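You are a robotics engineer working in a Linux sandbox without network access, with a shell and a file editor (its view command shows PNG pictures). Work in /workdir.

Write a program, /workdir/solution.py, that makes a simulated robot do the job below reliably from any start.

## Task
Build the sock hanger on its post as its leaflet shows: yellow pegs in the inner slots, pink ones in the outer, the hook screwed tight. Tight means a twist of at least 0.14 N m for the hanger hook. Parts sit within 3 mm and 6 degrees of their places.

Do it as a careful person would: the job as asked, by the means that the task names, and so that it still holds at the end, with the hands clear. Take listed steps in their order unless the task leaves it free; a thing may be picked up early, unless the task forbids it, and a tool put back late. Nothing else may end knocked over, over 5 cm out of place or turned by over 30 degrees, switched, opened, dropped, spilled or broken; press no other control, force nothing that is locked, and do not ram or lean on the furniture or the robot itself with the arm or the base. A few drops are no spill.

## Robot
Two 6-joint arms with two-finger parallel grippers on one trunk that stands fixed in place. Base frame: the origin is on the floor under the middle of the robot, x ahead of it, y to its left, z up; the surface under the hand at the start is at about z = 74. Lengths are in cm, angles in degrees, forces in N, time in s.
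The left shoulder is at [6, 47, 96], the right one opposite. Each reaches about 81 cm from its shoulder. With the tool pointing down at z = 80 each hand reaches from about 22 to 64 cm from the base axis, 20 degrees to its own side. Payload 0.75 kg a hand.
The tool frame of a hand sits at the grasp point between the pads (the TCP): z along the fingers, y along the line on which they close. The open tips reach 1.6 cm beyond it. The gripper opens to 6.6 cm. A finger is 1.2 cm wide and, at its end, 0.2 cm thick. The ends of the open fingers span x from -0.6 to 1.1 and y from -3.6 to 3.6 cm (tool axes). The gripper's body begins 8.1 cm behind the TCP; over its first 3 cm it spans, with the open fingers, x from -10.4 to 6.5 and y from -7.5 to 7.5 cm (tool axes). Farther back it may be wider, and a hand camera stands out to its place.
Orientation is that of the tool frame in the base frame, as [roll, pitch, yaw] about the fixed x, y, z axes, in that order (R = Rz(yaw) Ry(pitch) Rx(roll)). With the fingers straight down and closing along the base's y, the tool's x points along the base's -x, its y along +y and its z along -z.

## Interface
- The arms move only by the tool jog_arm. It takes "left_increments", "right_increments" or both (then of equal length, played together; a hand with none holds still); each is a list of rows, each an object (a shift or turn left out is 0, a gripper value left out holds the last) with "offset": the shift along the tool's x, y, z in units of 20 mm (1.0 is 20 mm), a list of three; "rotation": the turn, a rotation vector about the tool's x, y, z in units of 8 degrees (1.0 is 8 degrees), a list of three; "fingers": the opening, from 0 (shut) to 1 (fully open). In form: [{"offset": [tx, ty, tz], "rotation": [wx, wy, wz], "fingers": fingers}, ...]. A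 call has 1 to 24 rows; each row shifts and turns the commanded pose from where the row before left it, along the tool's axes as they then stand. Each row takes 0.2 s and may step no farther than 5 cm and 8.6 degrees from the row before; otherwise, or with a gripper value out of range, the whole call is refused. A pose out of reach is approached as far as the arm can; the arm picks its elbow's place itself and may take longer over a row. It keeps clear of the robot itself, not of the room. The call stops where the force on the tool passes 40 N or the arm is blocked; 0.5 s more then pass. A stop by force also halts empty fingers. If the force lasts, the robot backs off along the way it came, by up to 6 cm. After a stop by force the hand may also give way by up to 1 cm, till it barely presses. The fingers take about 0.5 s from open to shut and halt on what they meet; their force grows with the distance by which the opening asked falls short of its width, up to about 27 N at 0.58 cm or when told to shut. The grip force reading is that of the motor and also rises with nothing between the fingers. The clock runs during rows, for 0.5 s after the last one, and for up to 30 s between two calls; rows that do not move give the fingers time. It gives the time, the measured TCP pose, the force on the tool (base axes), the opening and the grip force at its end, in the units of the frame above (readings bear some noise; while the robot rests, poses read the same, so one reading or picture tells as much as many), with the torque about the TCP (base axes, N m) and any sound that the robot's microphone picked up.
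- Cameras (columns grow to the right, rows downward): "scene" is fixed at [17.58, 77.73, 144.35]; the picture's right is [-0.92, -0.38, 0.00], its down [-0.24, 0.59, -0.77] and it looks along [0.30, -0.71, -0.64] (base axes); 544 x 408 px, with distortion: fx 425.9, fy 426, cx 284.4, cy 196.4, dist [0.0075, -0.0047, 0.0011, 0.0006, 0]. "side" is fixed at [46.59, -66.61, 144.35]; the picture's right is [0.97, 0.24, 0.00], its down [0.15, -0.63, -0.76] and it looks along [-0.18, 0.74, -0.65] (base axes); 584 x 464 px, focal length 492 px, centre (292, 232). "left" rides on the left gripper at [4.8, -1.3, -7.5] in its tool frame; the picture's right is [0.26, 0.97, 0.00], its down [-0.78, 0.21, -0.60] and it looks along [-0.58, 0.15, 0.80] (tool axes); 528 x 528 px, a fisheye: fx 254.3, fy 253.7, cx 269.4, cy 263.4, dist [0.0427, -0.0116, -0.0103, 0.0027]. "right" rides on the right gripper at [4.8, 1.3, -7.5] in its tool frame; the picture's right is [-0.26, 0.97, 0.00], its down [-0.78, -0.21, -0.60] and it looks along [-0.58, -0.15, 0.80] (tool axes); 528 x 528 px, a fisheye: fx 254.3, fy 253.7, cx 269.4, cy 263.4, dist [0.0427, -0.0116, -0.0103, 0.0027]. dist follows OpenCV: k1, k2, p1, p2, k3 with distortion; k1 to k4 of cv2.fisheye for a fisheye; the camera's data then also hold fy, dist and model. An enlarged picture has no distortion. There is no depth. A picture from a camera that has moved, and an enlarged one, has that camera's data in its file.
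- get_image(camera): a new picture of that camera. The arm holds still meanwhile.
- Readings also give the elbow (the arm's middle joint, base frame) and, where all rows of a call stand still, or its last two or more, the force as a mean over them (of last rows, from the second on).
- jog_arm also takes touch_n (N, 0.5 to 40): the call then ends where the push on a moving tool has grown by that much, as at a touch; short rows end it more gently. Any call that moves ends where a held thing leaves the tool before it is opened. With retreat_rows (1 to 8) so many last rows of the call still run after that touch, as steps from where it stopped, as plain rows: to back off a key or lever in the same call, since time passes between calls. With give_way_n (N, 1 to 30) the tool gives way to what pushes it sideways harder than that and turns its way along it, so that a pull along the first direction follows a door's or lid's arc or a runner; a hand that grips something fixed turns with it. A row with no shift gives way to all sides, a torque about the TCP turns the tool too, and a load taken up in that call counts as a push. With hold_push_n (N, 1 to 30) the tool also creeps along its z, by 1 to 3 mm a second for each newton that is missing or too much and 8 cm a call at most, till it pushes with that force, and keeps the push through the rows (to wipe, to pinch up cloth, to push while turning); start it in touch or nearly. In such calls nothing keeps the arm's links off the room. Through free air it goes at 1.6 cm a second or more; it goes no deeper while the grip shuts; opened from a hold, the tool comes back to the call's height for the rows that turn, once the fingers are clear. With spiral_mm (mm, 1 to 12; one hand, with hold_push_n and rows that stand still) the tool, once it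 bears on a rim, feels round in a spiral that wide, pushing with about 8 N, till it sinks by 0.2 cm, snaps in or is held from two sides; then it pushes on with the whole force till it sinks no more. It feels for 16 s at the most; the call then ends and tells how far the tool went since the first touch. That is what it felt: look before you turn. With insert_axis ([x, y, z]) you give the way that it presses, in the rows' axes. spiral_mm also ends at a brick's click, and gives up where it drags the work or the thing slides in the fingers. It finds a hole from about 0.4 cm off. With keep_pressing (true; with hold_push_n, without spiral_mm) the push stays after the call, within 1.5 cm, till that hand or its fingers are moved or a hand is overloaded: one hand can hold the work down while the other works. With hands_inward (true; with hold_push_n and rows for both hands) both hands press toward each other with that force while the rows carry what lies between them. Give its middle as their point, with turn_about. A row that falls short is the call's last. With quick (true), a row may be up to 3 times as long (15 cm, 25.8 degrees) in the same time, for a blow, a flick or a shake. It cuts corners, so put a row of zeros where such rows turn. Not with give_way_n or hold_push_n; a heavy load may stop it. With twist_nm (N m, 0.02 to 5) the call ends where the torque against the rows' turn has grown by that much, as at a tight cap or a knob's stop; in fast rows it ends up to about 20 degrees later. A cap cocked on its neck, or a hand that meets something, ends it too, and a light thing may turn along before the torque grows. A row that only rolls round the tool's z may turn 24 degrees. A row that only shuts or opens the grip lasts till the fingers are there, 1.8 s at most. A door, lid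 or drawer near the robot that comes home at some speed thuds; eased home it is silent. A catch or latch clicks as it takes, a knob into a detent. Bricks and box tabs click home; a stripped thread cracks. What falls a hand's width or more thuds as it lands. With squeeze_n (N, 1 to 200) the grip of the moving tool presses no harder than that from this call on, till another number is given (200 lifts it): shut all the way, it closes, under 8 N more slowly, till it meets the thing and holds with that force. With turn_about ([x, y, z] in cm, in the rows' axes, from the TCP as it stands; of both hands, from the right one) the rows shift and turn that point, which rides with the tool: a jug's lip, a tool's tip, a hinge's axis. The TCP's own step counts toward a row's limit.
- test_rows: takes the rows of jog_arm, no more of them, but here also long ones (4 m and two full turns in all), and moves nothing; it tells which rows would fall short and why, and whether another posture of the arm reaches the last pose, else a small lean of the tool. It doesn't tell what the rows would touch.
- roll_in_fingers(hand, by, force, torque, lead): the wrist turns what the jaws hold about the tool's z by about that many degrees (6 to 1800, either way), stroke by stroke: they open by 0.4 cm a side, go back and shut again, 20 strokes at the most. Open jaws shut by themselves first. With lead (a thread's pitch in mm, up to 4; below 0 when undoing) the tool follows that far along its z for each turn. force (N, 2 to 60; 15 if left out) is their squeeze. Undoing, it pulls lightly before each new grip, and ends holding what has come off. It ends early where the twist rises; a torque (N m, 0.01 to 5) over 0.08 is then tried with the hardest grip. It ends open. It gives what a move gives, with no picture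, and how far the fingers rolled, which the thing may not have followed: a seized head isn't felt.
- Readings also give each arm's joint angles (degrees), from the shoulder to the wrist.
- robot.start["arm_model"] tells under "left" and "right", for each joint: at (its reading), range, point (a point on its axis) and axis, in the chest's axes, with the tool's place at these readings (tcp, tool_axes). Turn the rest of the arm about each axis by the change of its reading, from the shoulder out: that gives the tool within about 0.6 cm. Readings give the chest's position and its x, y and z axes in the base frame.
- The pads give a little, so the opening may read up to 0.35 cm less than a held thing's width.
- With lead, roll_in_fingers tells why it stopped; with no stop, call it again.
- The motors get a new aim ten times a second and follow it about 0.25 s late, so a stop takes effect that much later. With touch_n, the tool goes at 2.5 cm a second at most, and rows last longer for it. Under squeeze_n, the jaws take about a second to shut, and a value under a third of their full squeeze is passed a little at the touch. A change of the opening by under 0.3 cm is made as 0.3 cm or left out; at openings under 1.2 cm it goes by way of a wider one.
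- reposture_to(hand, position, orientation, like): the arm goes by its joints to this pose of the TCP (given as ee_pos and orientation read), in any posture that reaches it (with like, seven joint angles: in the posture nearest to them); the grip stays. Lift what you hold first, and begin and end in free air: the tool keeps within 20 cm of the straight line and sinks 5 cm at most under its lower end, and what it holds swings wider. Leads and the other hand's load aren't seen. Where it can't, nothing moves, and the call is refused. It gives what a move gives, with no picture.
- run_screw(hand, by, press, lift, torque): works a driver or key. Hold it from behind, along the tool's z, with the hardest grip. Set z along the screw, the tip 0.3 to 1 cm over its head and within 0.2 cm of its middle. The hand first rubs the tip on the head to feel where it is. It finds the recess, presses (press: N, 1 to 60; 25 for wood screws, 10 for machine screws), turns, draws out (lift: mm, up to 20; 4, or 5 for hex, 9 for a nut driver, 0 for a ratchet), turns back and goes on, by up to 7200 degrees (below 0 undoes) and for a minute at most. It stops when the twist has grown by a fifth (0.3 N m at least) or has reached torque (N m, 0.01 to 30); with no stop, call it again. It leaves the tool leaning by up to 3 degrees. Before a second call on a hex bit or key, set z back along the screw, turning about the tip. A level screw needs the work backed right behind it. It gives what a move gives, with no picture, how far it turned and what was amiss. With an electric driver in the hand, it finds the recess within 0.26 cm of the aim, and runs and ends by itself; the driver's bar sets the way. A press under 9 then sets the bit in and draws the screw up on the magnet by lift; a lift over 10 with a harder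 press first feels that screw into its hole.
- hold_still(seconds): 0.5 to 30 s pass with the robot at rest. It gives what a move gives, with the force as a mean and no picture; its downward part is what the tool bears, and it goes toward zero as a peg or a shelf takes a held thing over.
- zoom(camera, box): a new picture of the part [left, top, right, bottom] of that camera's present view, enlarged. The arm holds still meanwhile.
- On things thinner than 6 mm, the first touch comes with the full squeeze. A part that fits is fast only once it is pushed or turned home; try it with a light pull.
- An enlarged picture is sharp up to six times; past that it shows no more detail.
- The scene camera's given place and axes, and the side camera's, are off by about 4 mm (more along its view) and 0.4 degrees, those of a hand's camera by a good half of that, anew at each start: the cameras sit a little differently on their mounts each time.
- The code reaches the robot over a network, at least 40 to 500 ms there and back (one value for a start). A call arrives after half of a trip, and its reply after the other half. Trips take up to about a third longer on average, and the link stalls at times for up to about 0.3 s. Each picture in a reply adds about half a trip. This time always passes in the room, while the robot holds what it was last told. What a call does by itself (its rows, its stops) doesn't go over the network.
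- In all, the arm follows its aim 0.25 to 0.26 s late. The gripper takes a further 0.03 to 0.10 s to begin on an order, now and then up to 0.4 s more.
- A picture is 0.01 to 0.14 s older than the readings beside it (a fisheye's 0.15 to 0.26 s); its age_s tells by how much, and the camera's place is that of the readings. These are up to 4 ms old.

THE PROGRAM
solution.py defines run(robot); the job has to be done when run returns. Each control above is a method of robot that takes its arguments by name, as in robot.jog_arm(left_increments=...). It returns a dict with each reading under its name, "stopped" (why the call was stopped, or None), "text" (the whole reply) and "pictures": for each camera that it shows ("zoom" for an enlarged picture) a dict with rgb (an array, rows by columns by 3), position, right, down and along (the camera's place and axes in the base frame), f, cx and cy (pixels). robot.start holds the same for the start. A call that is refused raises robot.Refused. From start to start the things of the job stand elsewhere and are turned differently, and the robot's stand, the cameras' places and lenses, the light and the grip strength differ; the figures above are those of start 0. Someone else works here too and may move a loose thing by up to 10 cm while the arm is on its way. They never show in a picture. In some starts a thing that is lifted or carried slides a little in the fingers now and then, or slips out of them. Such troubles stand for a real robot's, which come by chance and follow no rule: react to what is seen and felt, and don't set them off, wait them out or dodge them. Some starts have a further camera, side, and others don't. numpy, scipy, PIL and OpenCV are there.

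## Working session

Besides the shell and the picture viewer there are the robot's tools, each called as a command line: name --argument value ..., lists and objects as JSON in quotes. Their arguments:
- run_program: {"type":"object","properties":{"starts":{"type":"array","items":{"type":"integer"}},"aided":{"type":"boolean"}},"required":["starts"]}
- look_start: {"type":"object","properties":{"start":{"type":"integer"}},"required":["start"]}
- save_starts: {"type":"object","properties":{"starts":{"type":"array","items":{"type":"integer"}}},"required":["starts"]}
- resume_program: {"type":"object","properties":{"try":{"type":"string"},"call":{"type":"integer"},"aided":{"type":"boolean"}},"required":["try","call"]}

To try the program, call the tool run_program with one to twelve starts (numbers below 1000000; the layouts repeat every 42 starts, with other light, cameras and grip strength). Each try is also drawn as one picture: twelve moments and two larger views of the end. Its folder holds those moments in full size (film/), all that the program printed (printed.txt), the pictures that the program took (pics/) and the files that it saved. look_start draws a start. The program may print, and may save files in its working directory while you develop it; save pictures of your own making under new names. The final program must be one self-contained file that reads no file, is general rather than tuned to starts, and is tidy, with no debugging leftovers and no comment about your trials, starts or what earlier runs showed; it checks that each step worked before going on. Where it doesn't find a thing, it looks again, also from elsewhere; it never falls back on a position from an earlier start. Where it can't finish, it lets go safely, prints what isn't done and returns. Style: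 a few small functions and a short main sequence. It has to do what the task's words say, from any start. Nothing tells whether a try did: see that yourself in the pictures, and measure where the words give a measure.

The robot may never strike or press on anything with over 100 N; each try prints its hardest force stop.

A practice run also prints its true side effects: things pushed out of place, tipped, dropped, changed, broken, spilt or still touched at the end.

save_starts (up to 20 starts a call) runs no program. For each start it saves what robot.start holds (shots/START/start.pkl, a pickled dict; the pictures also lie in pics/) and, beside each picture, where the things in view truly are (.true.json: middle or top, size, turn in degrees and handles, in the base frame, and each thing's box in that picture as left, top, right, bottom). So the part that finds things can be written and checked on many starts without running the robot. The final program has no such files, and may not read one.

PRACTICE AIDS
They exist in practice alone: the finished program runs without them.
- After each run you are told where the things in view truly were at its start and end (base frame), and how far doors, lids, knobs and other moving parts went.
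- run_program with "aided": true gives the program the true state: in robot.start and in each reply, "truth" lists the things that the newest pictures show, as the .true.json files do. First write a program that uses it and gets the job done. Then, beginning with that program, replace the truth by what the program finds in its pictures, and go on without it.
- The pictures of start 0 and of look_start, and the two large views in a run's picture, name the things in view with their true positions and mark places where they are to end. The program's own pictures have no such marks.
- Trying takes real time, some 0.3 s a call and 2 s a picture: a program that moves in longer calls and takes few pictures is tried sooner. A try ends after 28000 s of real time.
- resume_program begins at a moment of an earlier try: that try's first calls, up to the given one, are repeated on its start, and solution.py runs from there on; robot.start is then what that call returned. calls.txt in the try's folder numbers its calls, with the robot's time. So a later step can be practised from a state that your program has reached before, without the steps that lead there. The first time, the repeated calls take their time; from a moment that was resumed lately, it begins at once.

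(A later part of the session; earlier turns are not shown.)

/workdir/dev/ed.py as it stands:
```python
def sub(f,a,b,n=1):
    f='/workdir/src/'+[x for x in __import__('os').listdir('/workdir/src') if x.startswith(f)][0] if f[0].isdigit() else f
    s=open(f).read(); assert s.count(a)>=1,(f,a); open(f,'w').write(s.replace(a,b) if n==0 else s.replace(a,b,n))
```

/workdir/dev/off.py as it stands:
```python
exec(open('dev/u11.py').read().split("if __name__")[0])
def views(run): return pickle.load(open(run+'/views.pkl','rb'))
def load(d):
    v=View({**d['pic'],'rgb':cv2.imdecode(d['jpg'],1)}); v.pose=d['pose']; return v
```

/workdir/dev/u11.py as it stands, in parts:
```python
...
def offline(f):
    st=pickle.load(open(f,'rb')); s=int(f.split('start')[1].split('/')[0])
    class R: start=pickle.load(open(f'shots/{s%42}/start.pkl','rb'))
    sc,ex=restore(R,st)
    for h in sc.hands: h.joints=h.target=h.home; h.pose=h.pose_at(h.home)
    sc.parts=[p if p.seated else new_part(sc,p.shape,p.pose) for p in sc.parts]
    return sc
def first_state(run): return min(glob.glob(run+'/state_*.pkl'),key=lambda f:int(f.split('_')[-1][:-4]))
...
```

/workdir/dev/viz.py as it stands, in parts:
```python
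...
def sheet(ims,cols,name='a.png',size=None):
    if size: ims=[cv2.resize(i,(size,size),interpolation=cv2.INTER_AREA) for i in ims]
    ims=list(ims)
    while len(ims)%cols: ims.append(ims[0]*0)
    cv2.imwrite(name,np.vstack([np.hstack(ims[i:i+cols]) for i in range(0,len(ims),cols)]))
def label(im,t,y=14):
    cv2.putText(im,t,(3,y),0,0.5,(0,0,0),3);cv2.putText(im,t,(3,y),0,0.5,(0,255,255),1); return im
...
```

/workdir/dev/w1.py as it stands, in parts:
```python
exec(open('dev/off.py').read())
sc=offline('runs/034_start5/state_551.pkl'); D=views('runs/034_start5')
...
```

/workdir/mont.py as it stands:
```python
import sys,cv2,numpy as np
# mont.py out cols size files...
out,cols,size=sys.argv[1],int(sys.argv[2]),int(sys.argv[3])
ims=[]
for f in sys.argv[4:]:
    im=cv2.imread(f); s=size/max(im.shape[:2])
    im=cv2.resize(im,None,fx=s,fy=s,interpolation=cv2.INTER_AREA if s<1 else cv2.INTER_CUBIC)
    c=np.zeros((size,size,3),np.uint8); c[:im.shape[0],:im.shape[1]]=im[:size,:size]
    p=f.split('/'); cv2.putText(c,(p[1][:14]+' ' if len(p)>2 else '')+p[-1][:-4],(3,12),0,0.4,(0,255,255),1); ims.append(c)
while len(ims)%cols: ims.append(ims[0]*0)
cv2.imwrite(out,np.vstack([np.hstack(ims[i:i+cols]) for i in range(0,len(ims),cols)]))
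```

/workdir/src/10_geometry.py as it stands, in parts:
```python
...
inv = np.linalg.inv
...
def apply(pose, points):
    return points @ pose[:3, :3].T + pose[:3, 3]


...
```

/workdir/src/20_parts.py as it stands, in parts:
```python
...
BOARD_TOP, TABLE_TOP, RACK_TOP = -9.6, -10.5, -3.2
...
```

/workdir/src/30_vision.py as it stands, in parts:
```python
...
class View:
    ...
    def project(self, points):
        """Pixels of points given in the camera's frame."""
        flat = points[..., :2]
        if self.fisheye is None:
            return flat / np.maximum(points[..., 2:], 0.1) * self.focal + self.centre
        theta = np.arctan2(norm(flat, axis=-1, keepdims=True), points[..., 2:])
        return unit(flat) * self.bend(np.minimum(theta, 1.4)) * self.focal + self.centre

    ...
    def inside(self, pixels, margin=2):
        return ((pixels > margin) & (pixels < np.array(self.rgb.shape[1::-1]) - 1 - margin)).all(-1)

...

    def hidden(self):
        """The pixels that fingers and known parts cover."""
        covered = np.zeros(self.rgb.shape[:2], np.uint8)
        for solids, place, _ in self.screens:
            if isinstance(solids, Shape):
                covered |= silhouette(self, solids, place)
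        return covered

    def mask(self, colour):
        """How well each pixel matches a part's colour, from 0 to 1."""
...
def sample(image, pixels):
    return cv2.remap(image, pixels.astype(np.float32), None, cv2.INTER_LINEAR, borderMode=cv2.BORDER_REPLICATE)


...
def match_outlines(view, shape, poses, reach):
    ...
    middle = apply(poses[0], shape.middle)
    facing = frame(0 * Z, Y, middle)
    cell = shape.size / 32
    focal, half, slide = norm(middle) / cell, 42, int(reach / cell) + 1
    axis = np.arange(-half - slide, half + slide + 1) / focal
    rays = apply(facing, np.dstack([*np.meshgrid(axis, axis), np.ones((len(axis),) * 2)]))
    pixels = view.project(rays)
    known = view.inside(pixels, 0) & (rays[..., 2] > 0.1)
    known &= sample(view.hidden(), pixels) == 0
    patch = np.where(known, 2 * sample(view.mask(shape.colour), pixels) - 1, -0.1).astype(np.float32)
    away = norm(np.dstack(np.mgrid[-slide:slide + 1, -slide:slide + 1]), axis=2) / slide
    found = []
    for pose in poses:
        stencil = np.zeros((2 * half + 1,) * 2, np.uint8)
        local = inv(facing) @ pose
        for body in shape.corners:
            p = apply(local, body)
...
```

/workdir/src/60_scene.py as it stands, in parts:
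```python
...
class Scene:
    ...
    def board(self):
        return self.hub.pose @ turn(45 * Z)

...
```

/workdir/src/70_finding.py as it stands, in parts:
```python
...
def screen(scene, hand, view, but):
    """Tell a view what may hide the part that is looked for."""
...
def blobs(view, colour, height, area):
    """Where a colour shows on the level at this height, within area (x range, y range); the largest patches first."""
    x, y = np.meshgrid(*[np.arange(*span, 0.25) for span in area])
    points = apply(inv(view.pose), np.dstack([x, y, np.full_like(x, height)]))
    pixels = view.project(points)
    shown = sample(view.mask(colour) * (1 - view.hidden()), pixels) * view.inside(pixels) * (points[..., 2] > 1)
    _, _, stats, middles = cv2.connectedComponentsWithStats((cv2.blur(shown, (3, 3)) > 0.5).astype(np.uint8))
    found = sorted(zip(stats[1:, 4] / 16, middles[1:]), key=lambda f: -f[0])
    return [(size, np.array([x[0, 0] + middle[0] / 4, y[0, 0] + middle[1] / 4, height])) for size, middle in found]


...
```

View /workdir/a.png

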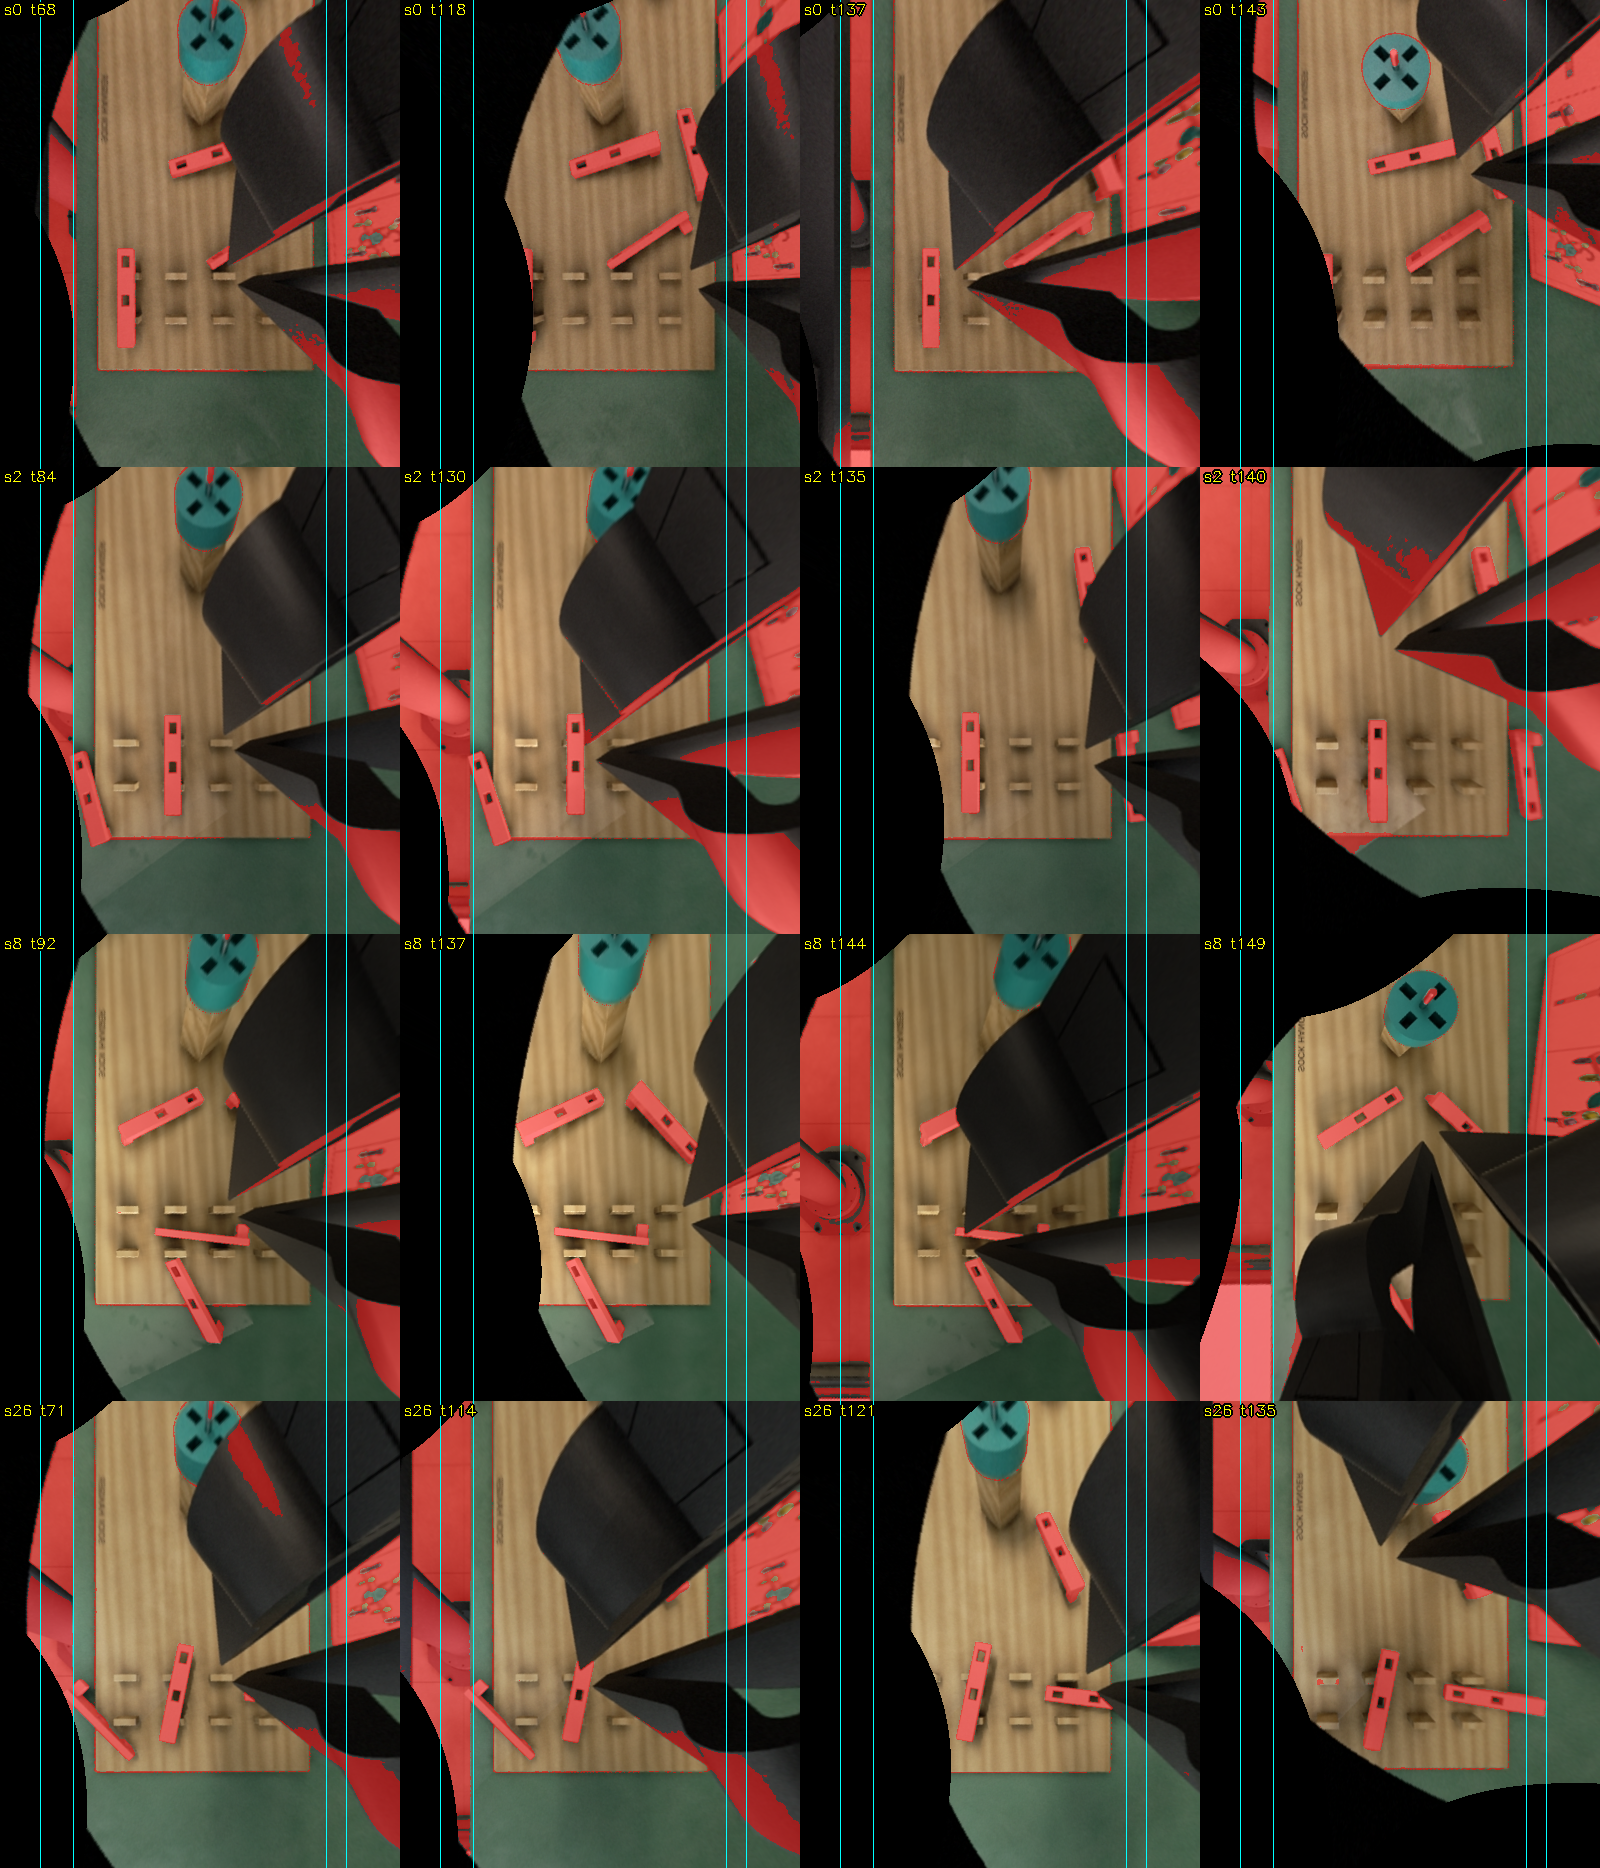

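```bash
cd /workdir && cp -r src old/src_pre035 && cat > /tmp/e1.py <<'EOF'
exec(open('/workdir/dev/ed.py').read())
sub('30','''    def hidden(self):
''','''    @functools.cached_property
    def hidden(self):
''')
sub('30','sample(view.hidden(), pixels)','sample(view.hidden, pixels)')
sub('70','''    shown = sample(view.mask(colour) * (1 - view.hidden()), pixels) * view.inside(pixels) * (points[..., 2] > 1)
    _, _, stats, middles = cv2.connectedComponentsWithStats((cv2.blur(shown, (3, 3)) > 0.5).astype(np.uint8))
''','''    clear = view.inside(pixels) & (points[..., 2] > 1) & (sample(view.hidden, pixels) == 0)
    shown = cv2.blur(sample(view.mask(colour), pixels) * clear, (3, 3))
    if colour == 'white':  # so are the leaflet and the floor, but in wide patches
        shown -= cv2.blur(np.where(clear, shown, 0.7), (41, 41))
    _, _, stats, middles = cv2.connectedComponentsWithStats((shown > 0.5).astype(np.uint8))
''')
EOF
python /tmp/e1.py; cat > dev/w6.py <<'EOF'
exec(open('dev/off.py').read())
ims=[]
for s in (0,2,21,26):
    r=f'runs/034_start{s}'; sc=offline(first_state(r)); D=views(r); n=0; sc.parts=[]
    for d in D:
        if d['pic'].get('model')=='fisheye' and d['opening']<1.5 and d['hand']=='left' and n<5:
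            v=load(d); n+=1; h=sc.hands[0]; h.opening=d['opening']; screen(sc,h,v,None)
            x,y=np.meshgrid(np.arange(-30,30,.16),np.arange(-15,55,.16))
            pts=apply(inv(v.pose),np.dstack([x+sc.board[0,3],y+sc.board[1,3],np.full_like(x,sc.board[2,3]+BOARD_TOP+1.2)])); px=v.project(pts)
            im=sample(v.rgb,px)[...,::-1]*v.inside(px)[...,None]; m=sample(v.hidden,px)
            im=np.ascontiguousarray(im.astype(np.uint8)); im[m>.5]=im[m>.5]//2+np.uint8([80,0,0])
            for size,p in blobs(v,'white',sc.board[2,3]+BOARD_TOP+1.2,np.array([[-24,26],[-55,55]])+sc.board[:2,3:]):
                if size>2.8:
                    c=(int((p[0]-sc.board[0,3]+30)/.16),int((p[1]-sc.board[1,3]+15)/.16)); cv2.circle(im,c,5,(0,0,255),-1); cv2.putText(im,'%.0f'%size,c,0,.6,(0,255,0),2)
            label(im,'s%d t%.0f'%(s,d['t'])); ims.append(im)
sheet(ims,5)
EOF
python dev/w6.py
```

```text
(no output)
```

View /workdir/a.png

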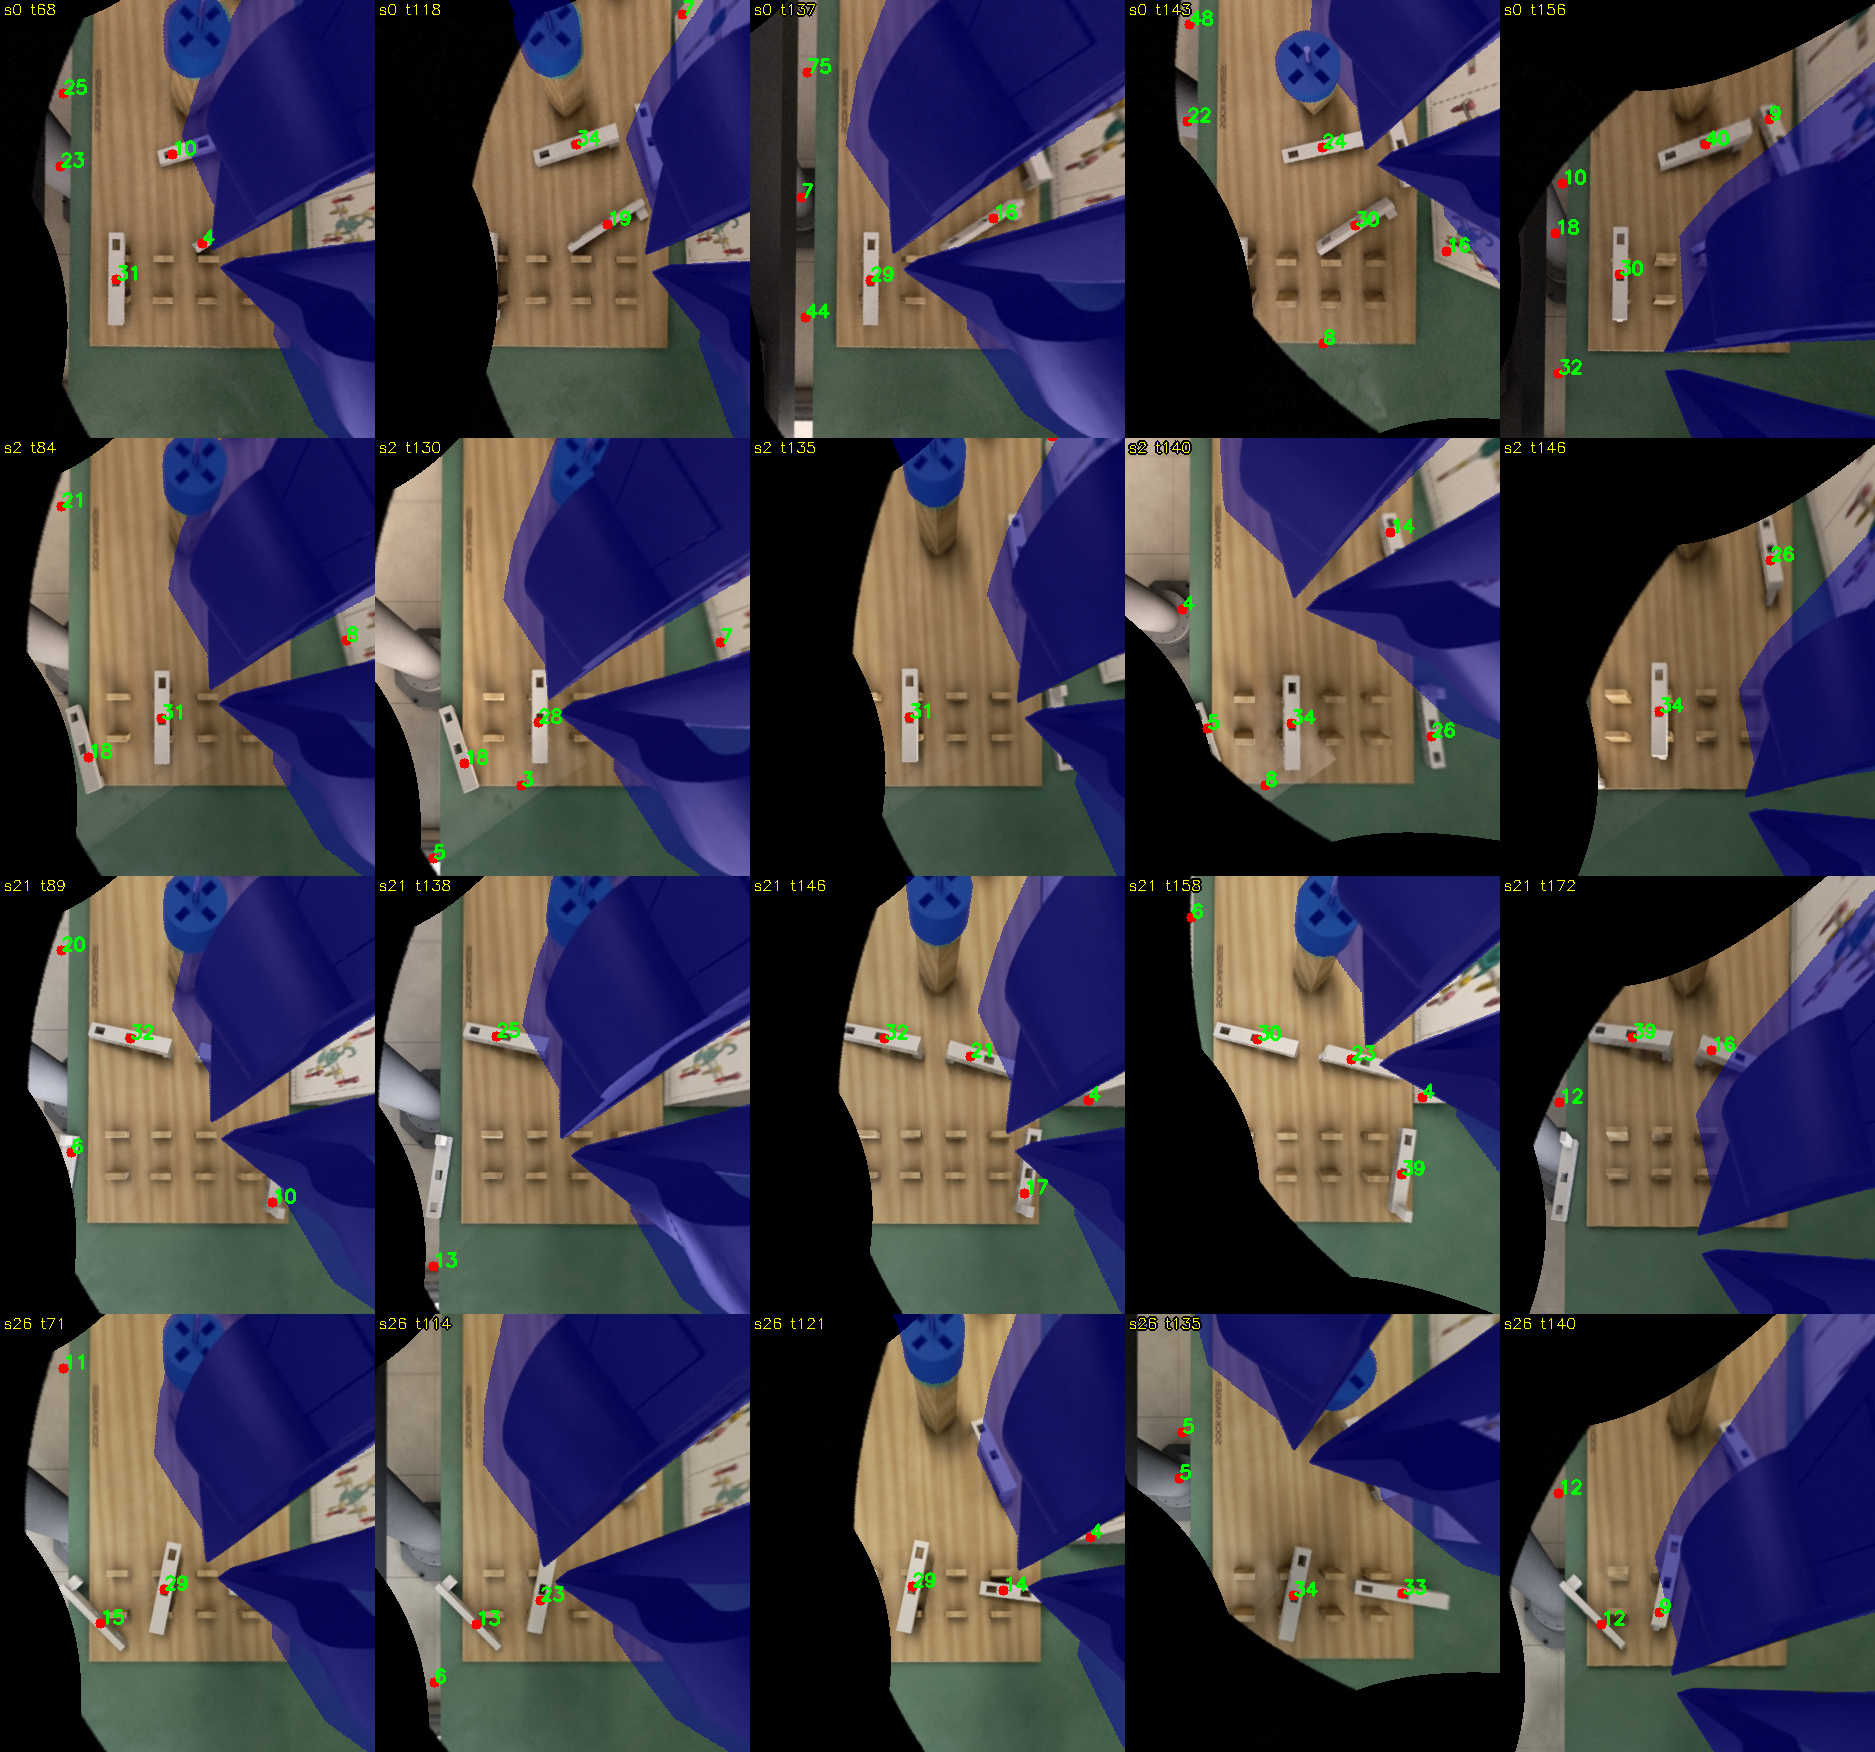

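```bash
cd /workdir && python - <<'EOF'
import json,glob,numpy as np
rows=[]
for s in range(42):
    T={}
    for f in glob.glob(f'shots/{s}/pics/*.true.json'):
        d=json.load(open(f)); d=d if isinstance(d,list) else d.get('things',d)
        for t in d: T[t['name']+str(t['centre'])]=t
    hub=[t for t in T.values() if 'hub' in t['name']]
    if not hub: print(s,'nohub'); continue
    c=np.array(hub[0]['centre'])
    for t in T.values():
        if t['name'] in('hanger arm','hanger hook'): rows.append((s,t['name'][7:],*(np.array(t['centre'])-c)[:2].round(1),t['centre'][2],t['yaw'],t['tilt']))
for n in('arm','hook'):
    r=[x for x in rows if x[1]==n]; print(n,len(r))
    for k in(2,3):
        r.sort(key=lambda x:x[k]); print(' ',*['%d(%.0f,%.0f,%.1f)'%(x[0],*x[2:5]) for x in r[:8]],'...',*['%d(%.0f,%.0f,%.1f)'%(x[0],*x[2:5]) for x in r[-6:]])
EOF
python mont.py a.png 2 700 shots/21/pics/000_scene.png $(ls shots/21/pics/*side.png shots/21/pics/*left.png 2>/dev/null | head -1)
```

```text
arm 168
  21(-20,33,75.5) 35(-20,37,75.5) 2(-17,34,75.1) 25(-16,39,74.7) 33(-16,24,76.4) 9(-15,13,75.1) 13(-15,12,76.0) 22(-15,15,76.0) ... 12(17,34,75.1) 19(17,31,76.5) 9(17,35,75.0) 22(19,26,75.1) 2(20,32,75.5) 24(21,36,75.5)
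  28(-6,-5,75.5) 38(7,-5,75.5) 15(-8,-2,75.5) 40(10,-0,75.5) 12(-9,0,75.5) 29(11,0,75.5) 2(13,4,75.5) 30(-10,4,75.5) ... 5(14,40,75.1) 28(-8,40,76.0) 23(-2,40,75.1) 36(-3,40,75.1) 14(10,41,75.1) 40(9,42,75.9)
hook 42
  34(-18,-26,76.9) 26(-17,-24,76.9) 17(-17,-24,76.9) 8(-16,-24,77.5) 20(-15,-24,77.5) 1(-15,-24,77.5) 22(-15,-23,76.1) 24(-15,-23,77.5) ... 9(-8,-25,77.5) 15(-7,-23,77.5) 41(-7,-27,77.5) 14(-7,-28,77.5) 36(-6,-29,77.5) 12(-5,-30,77.5)
  12(-5,-30,77.5) 36(-6,-29,77.5) 33(-11,-29,77.5) 11(-8,-29,77.5) 14(-7,-28,77.5) 40(-14,-28,77.2) 28(-11,-28,77.5) 29(-12,-28,77.5) ... 31(-13,-23,77.2) 35(-14,-22,77.5) 3(-13,-22,77.5) 16(-13,-20,76.0) 30(-13,-19,76.0) 18(-15,-18,76.0)
```

View /workdir/a.png

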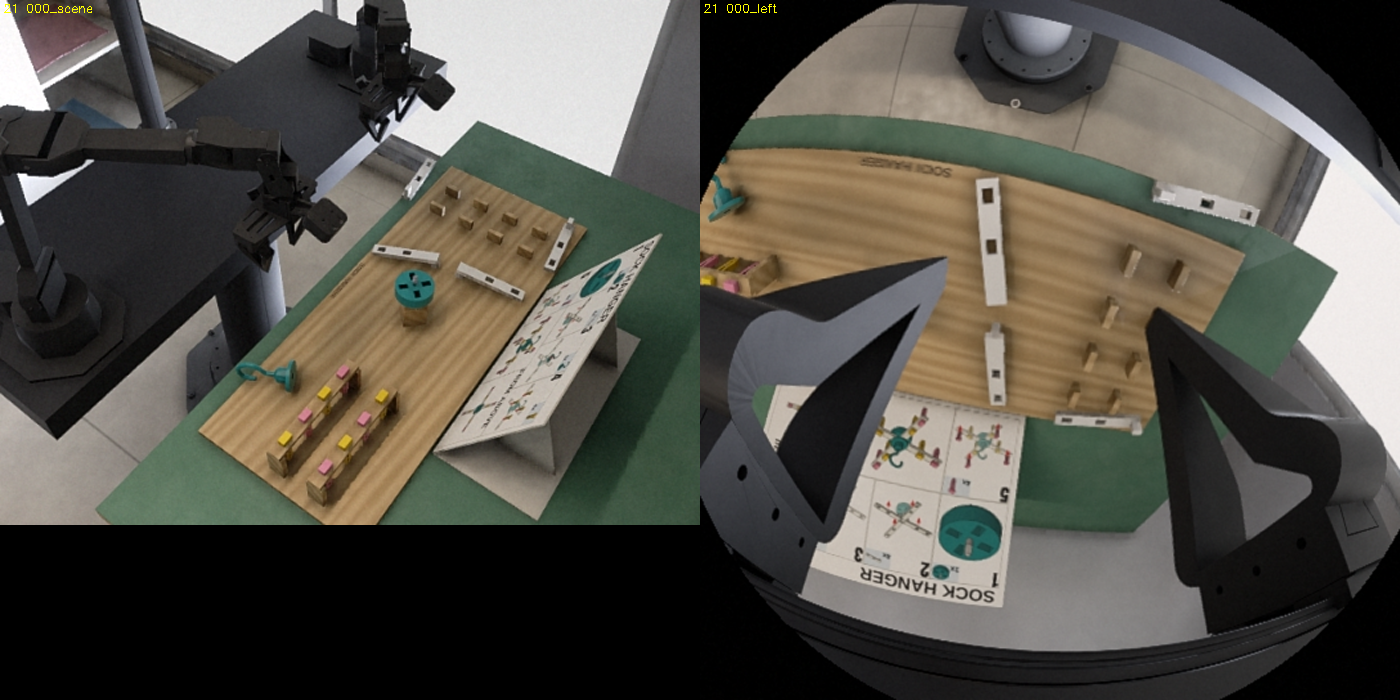

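```bash
cd /workdir && cat > /tmp/e1.py <<'EOF'
exec(open('/workdir/dev/ed.py').read())
sub('70','''    if colour == 'white':  # so are the leaflet and the floor, but in wide patches
        shown -= cv2.blur(np.where(clear, shown, 0.7), (41, 41))
''','''    if colour == 'white':  # so are the leaflet and the floor, but in wide patches
        light = shown * sample(view.image[..., 1], pixels) / 1.2
        shown *= light > 1.12 * cv2.medianBlur(np.where(clear, light, 255).astype(np.uint8), 41)
''')
EOF
python /tmp/e1.py; sed -i 's/for s in (0,2,21,26)/for s in eval(sys.argv[1])/; s/n<5/n<6/; s/\.16/.2/g; s/sheet(ims,5)/sheet(ims,6)/' dev/w6.py; python dev/w6.py "(0,2,21,24)"
```

```text
(no output)
```

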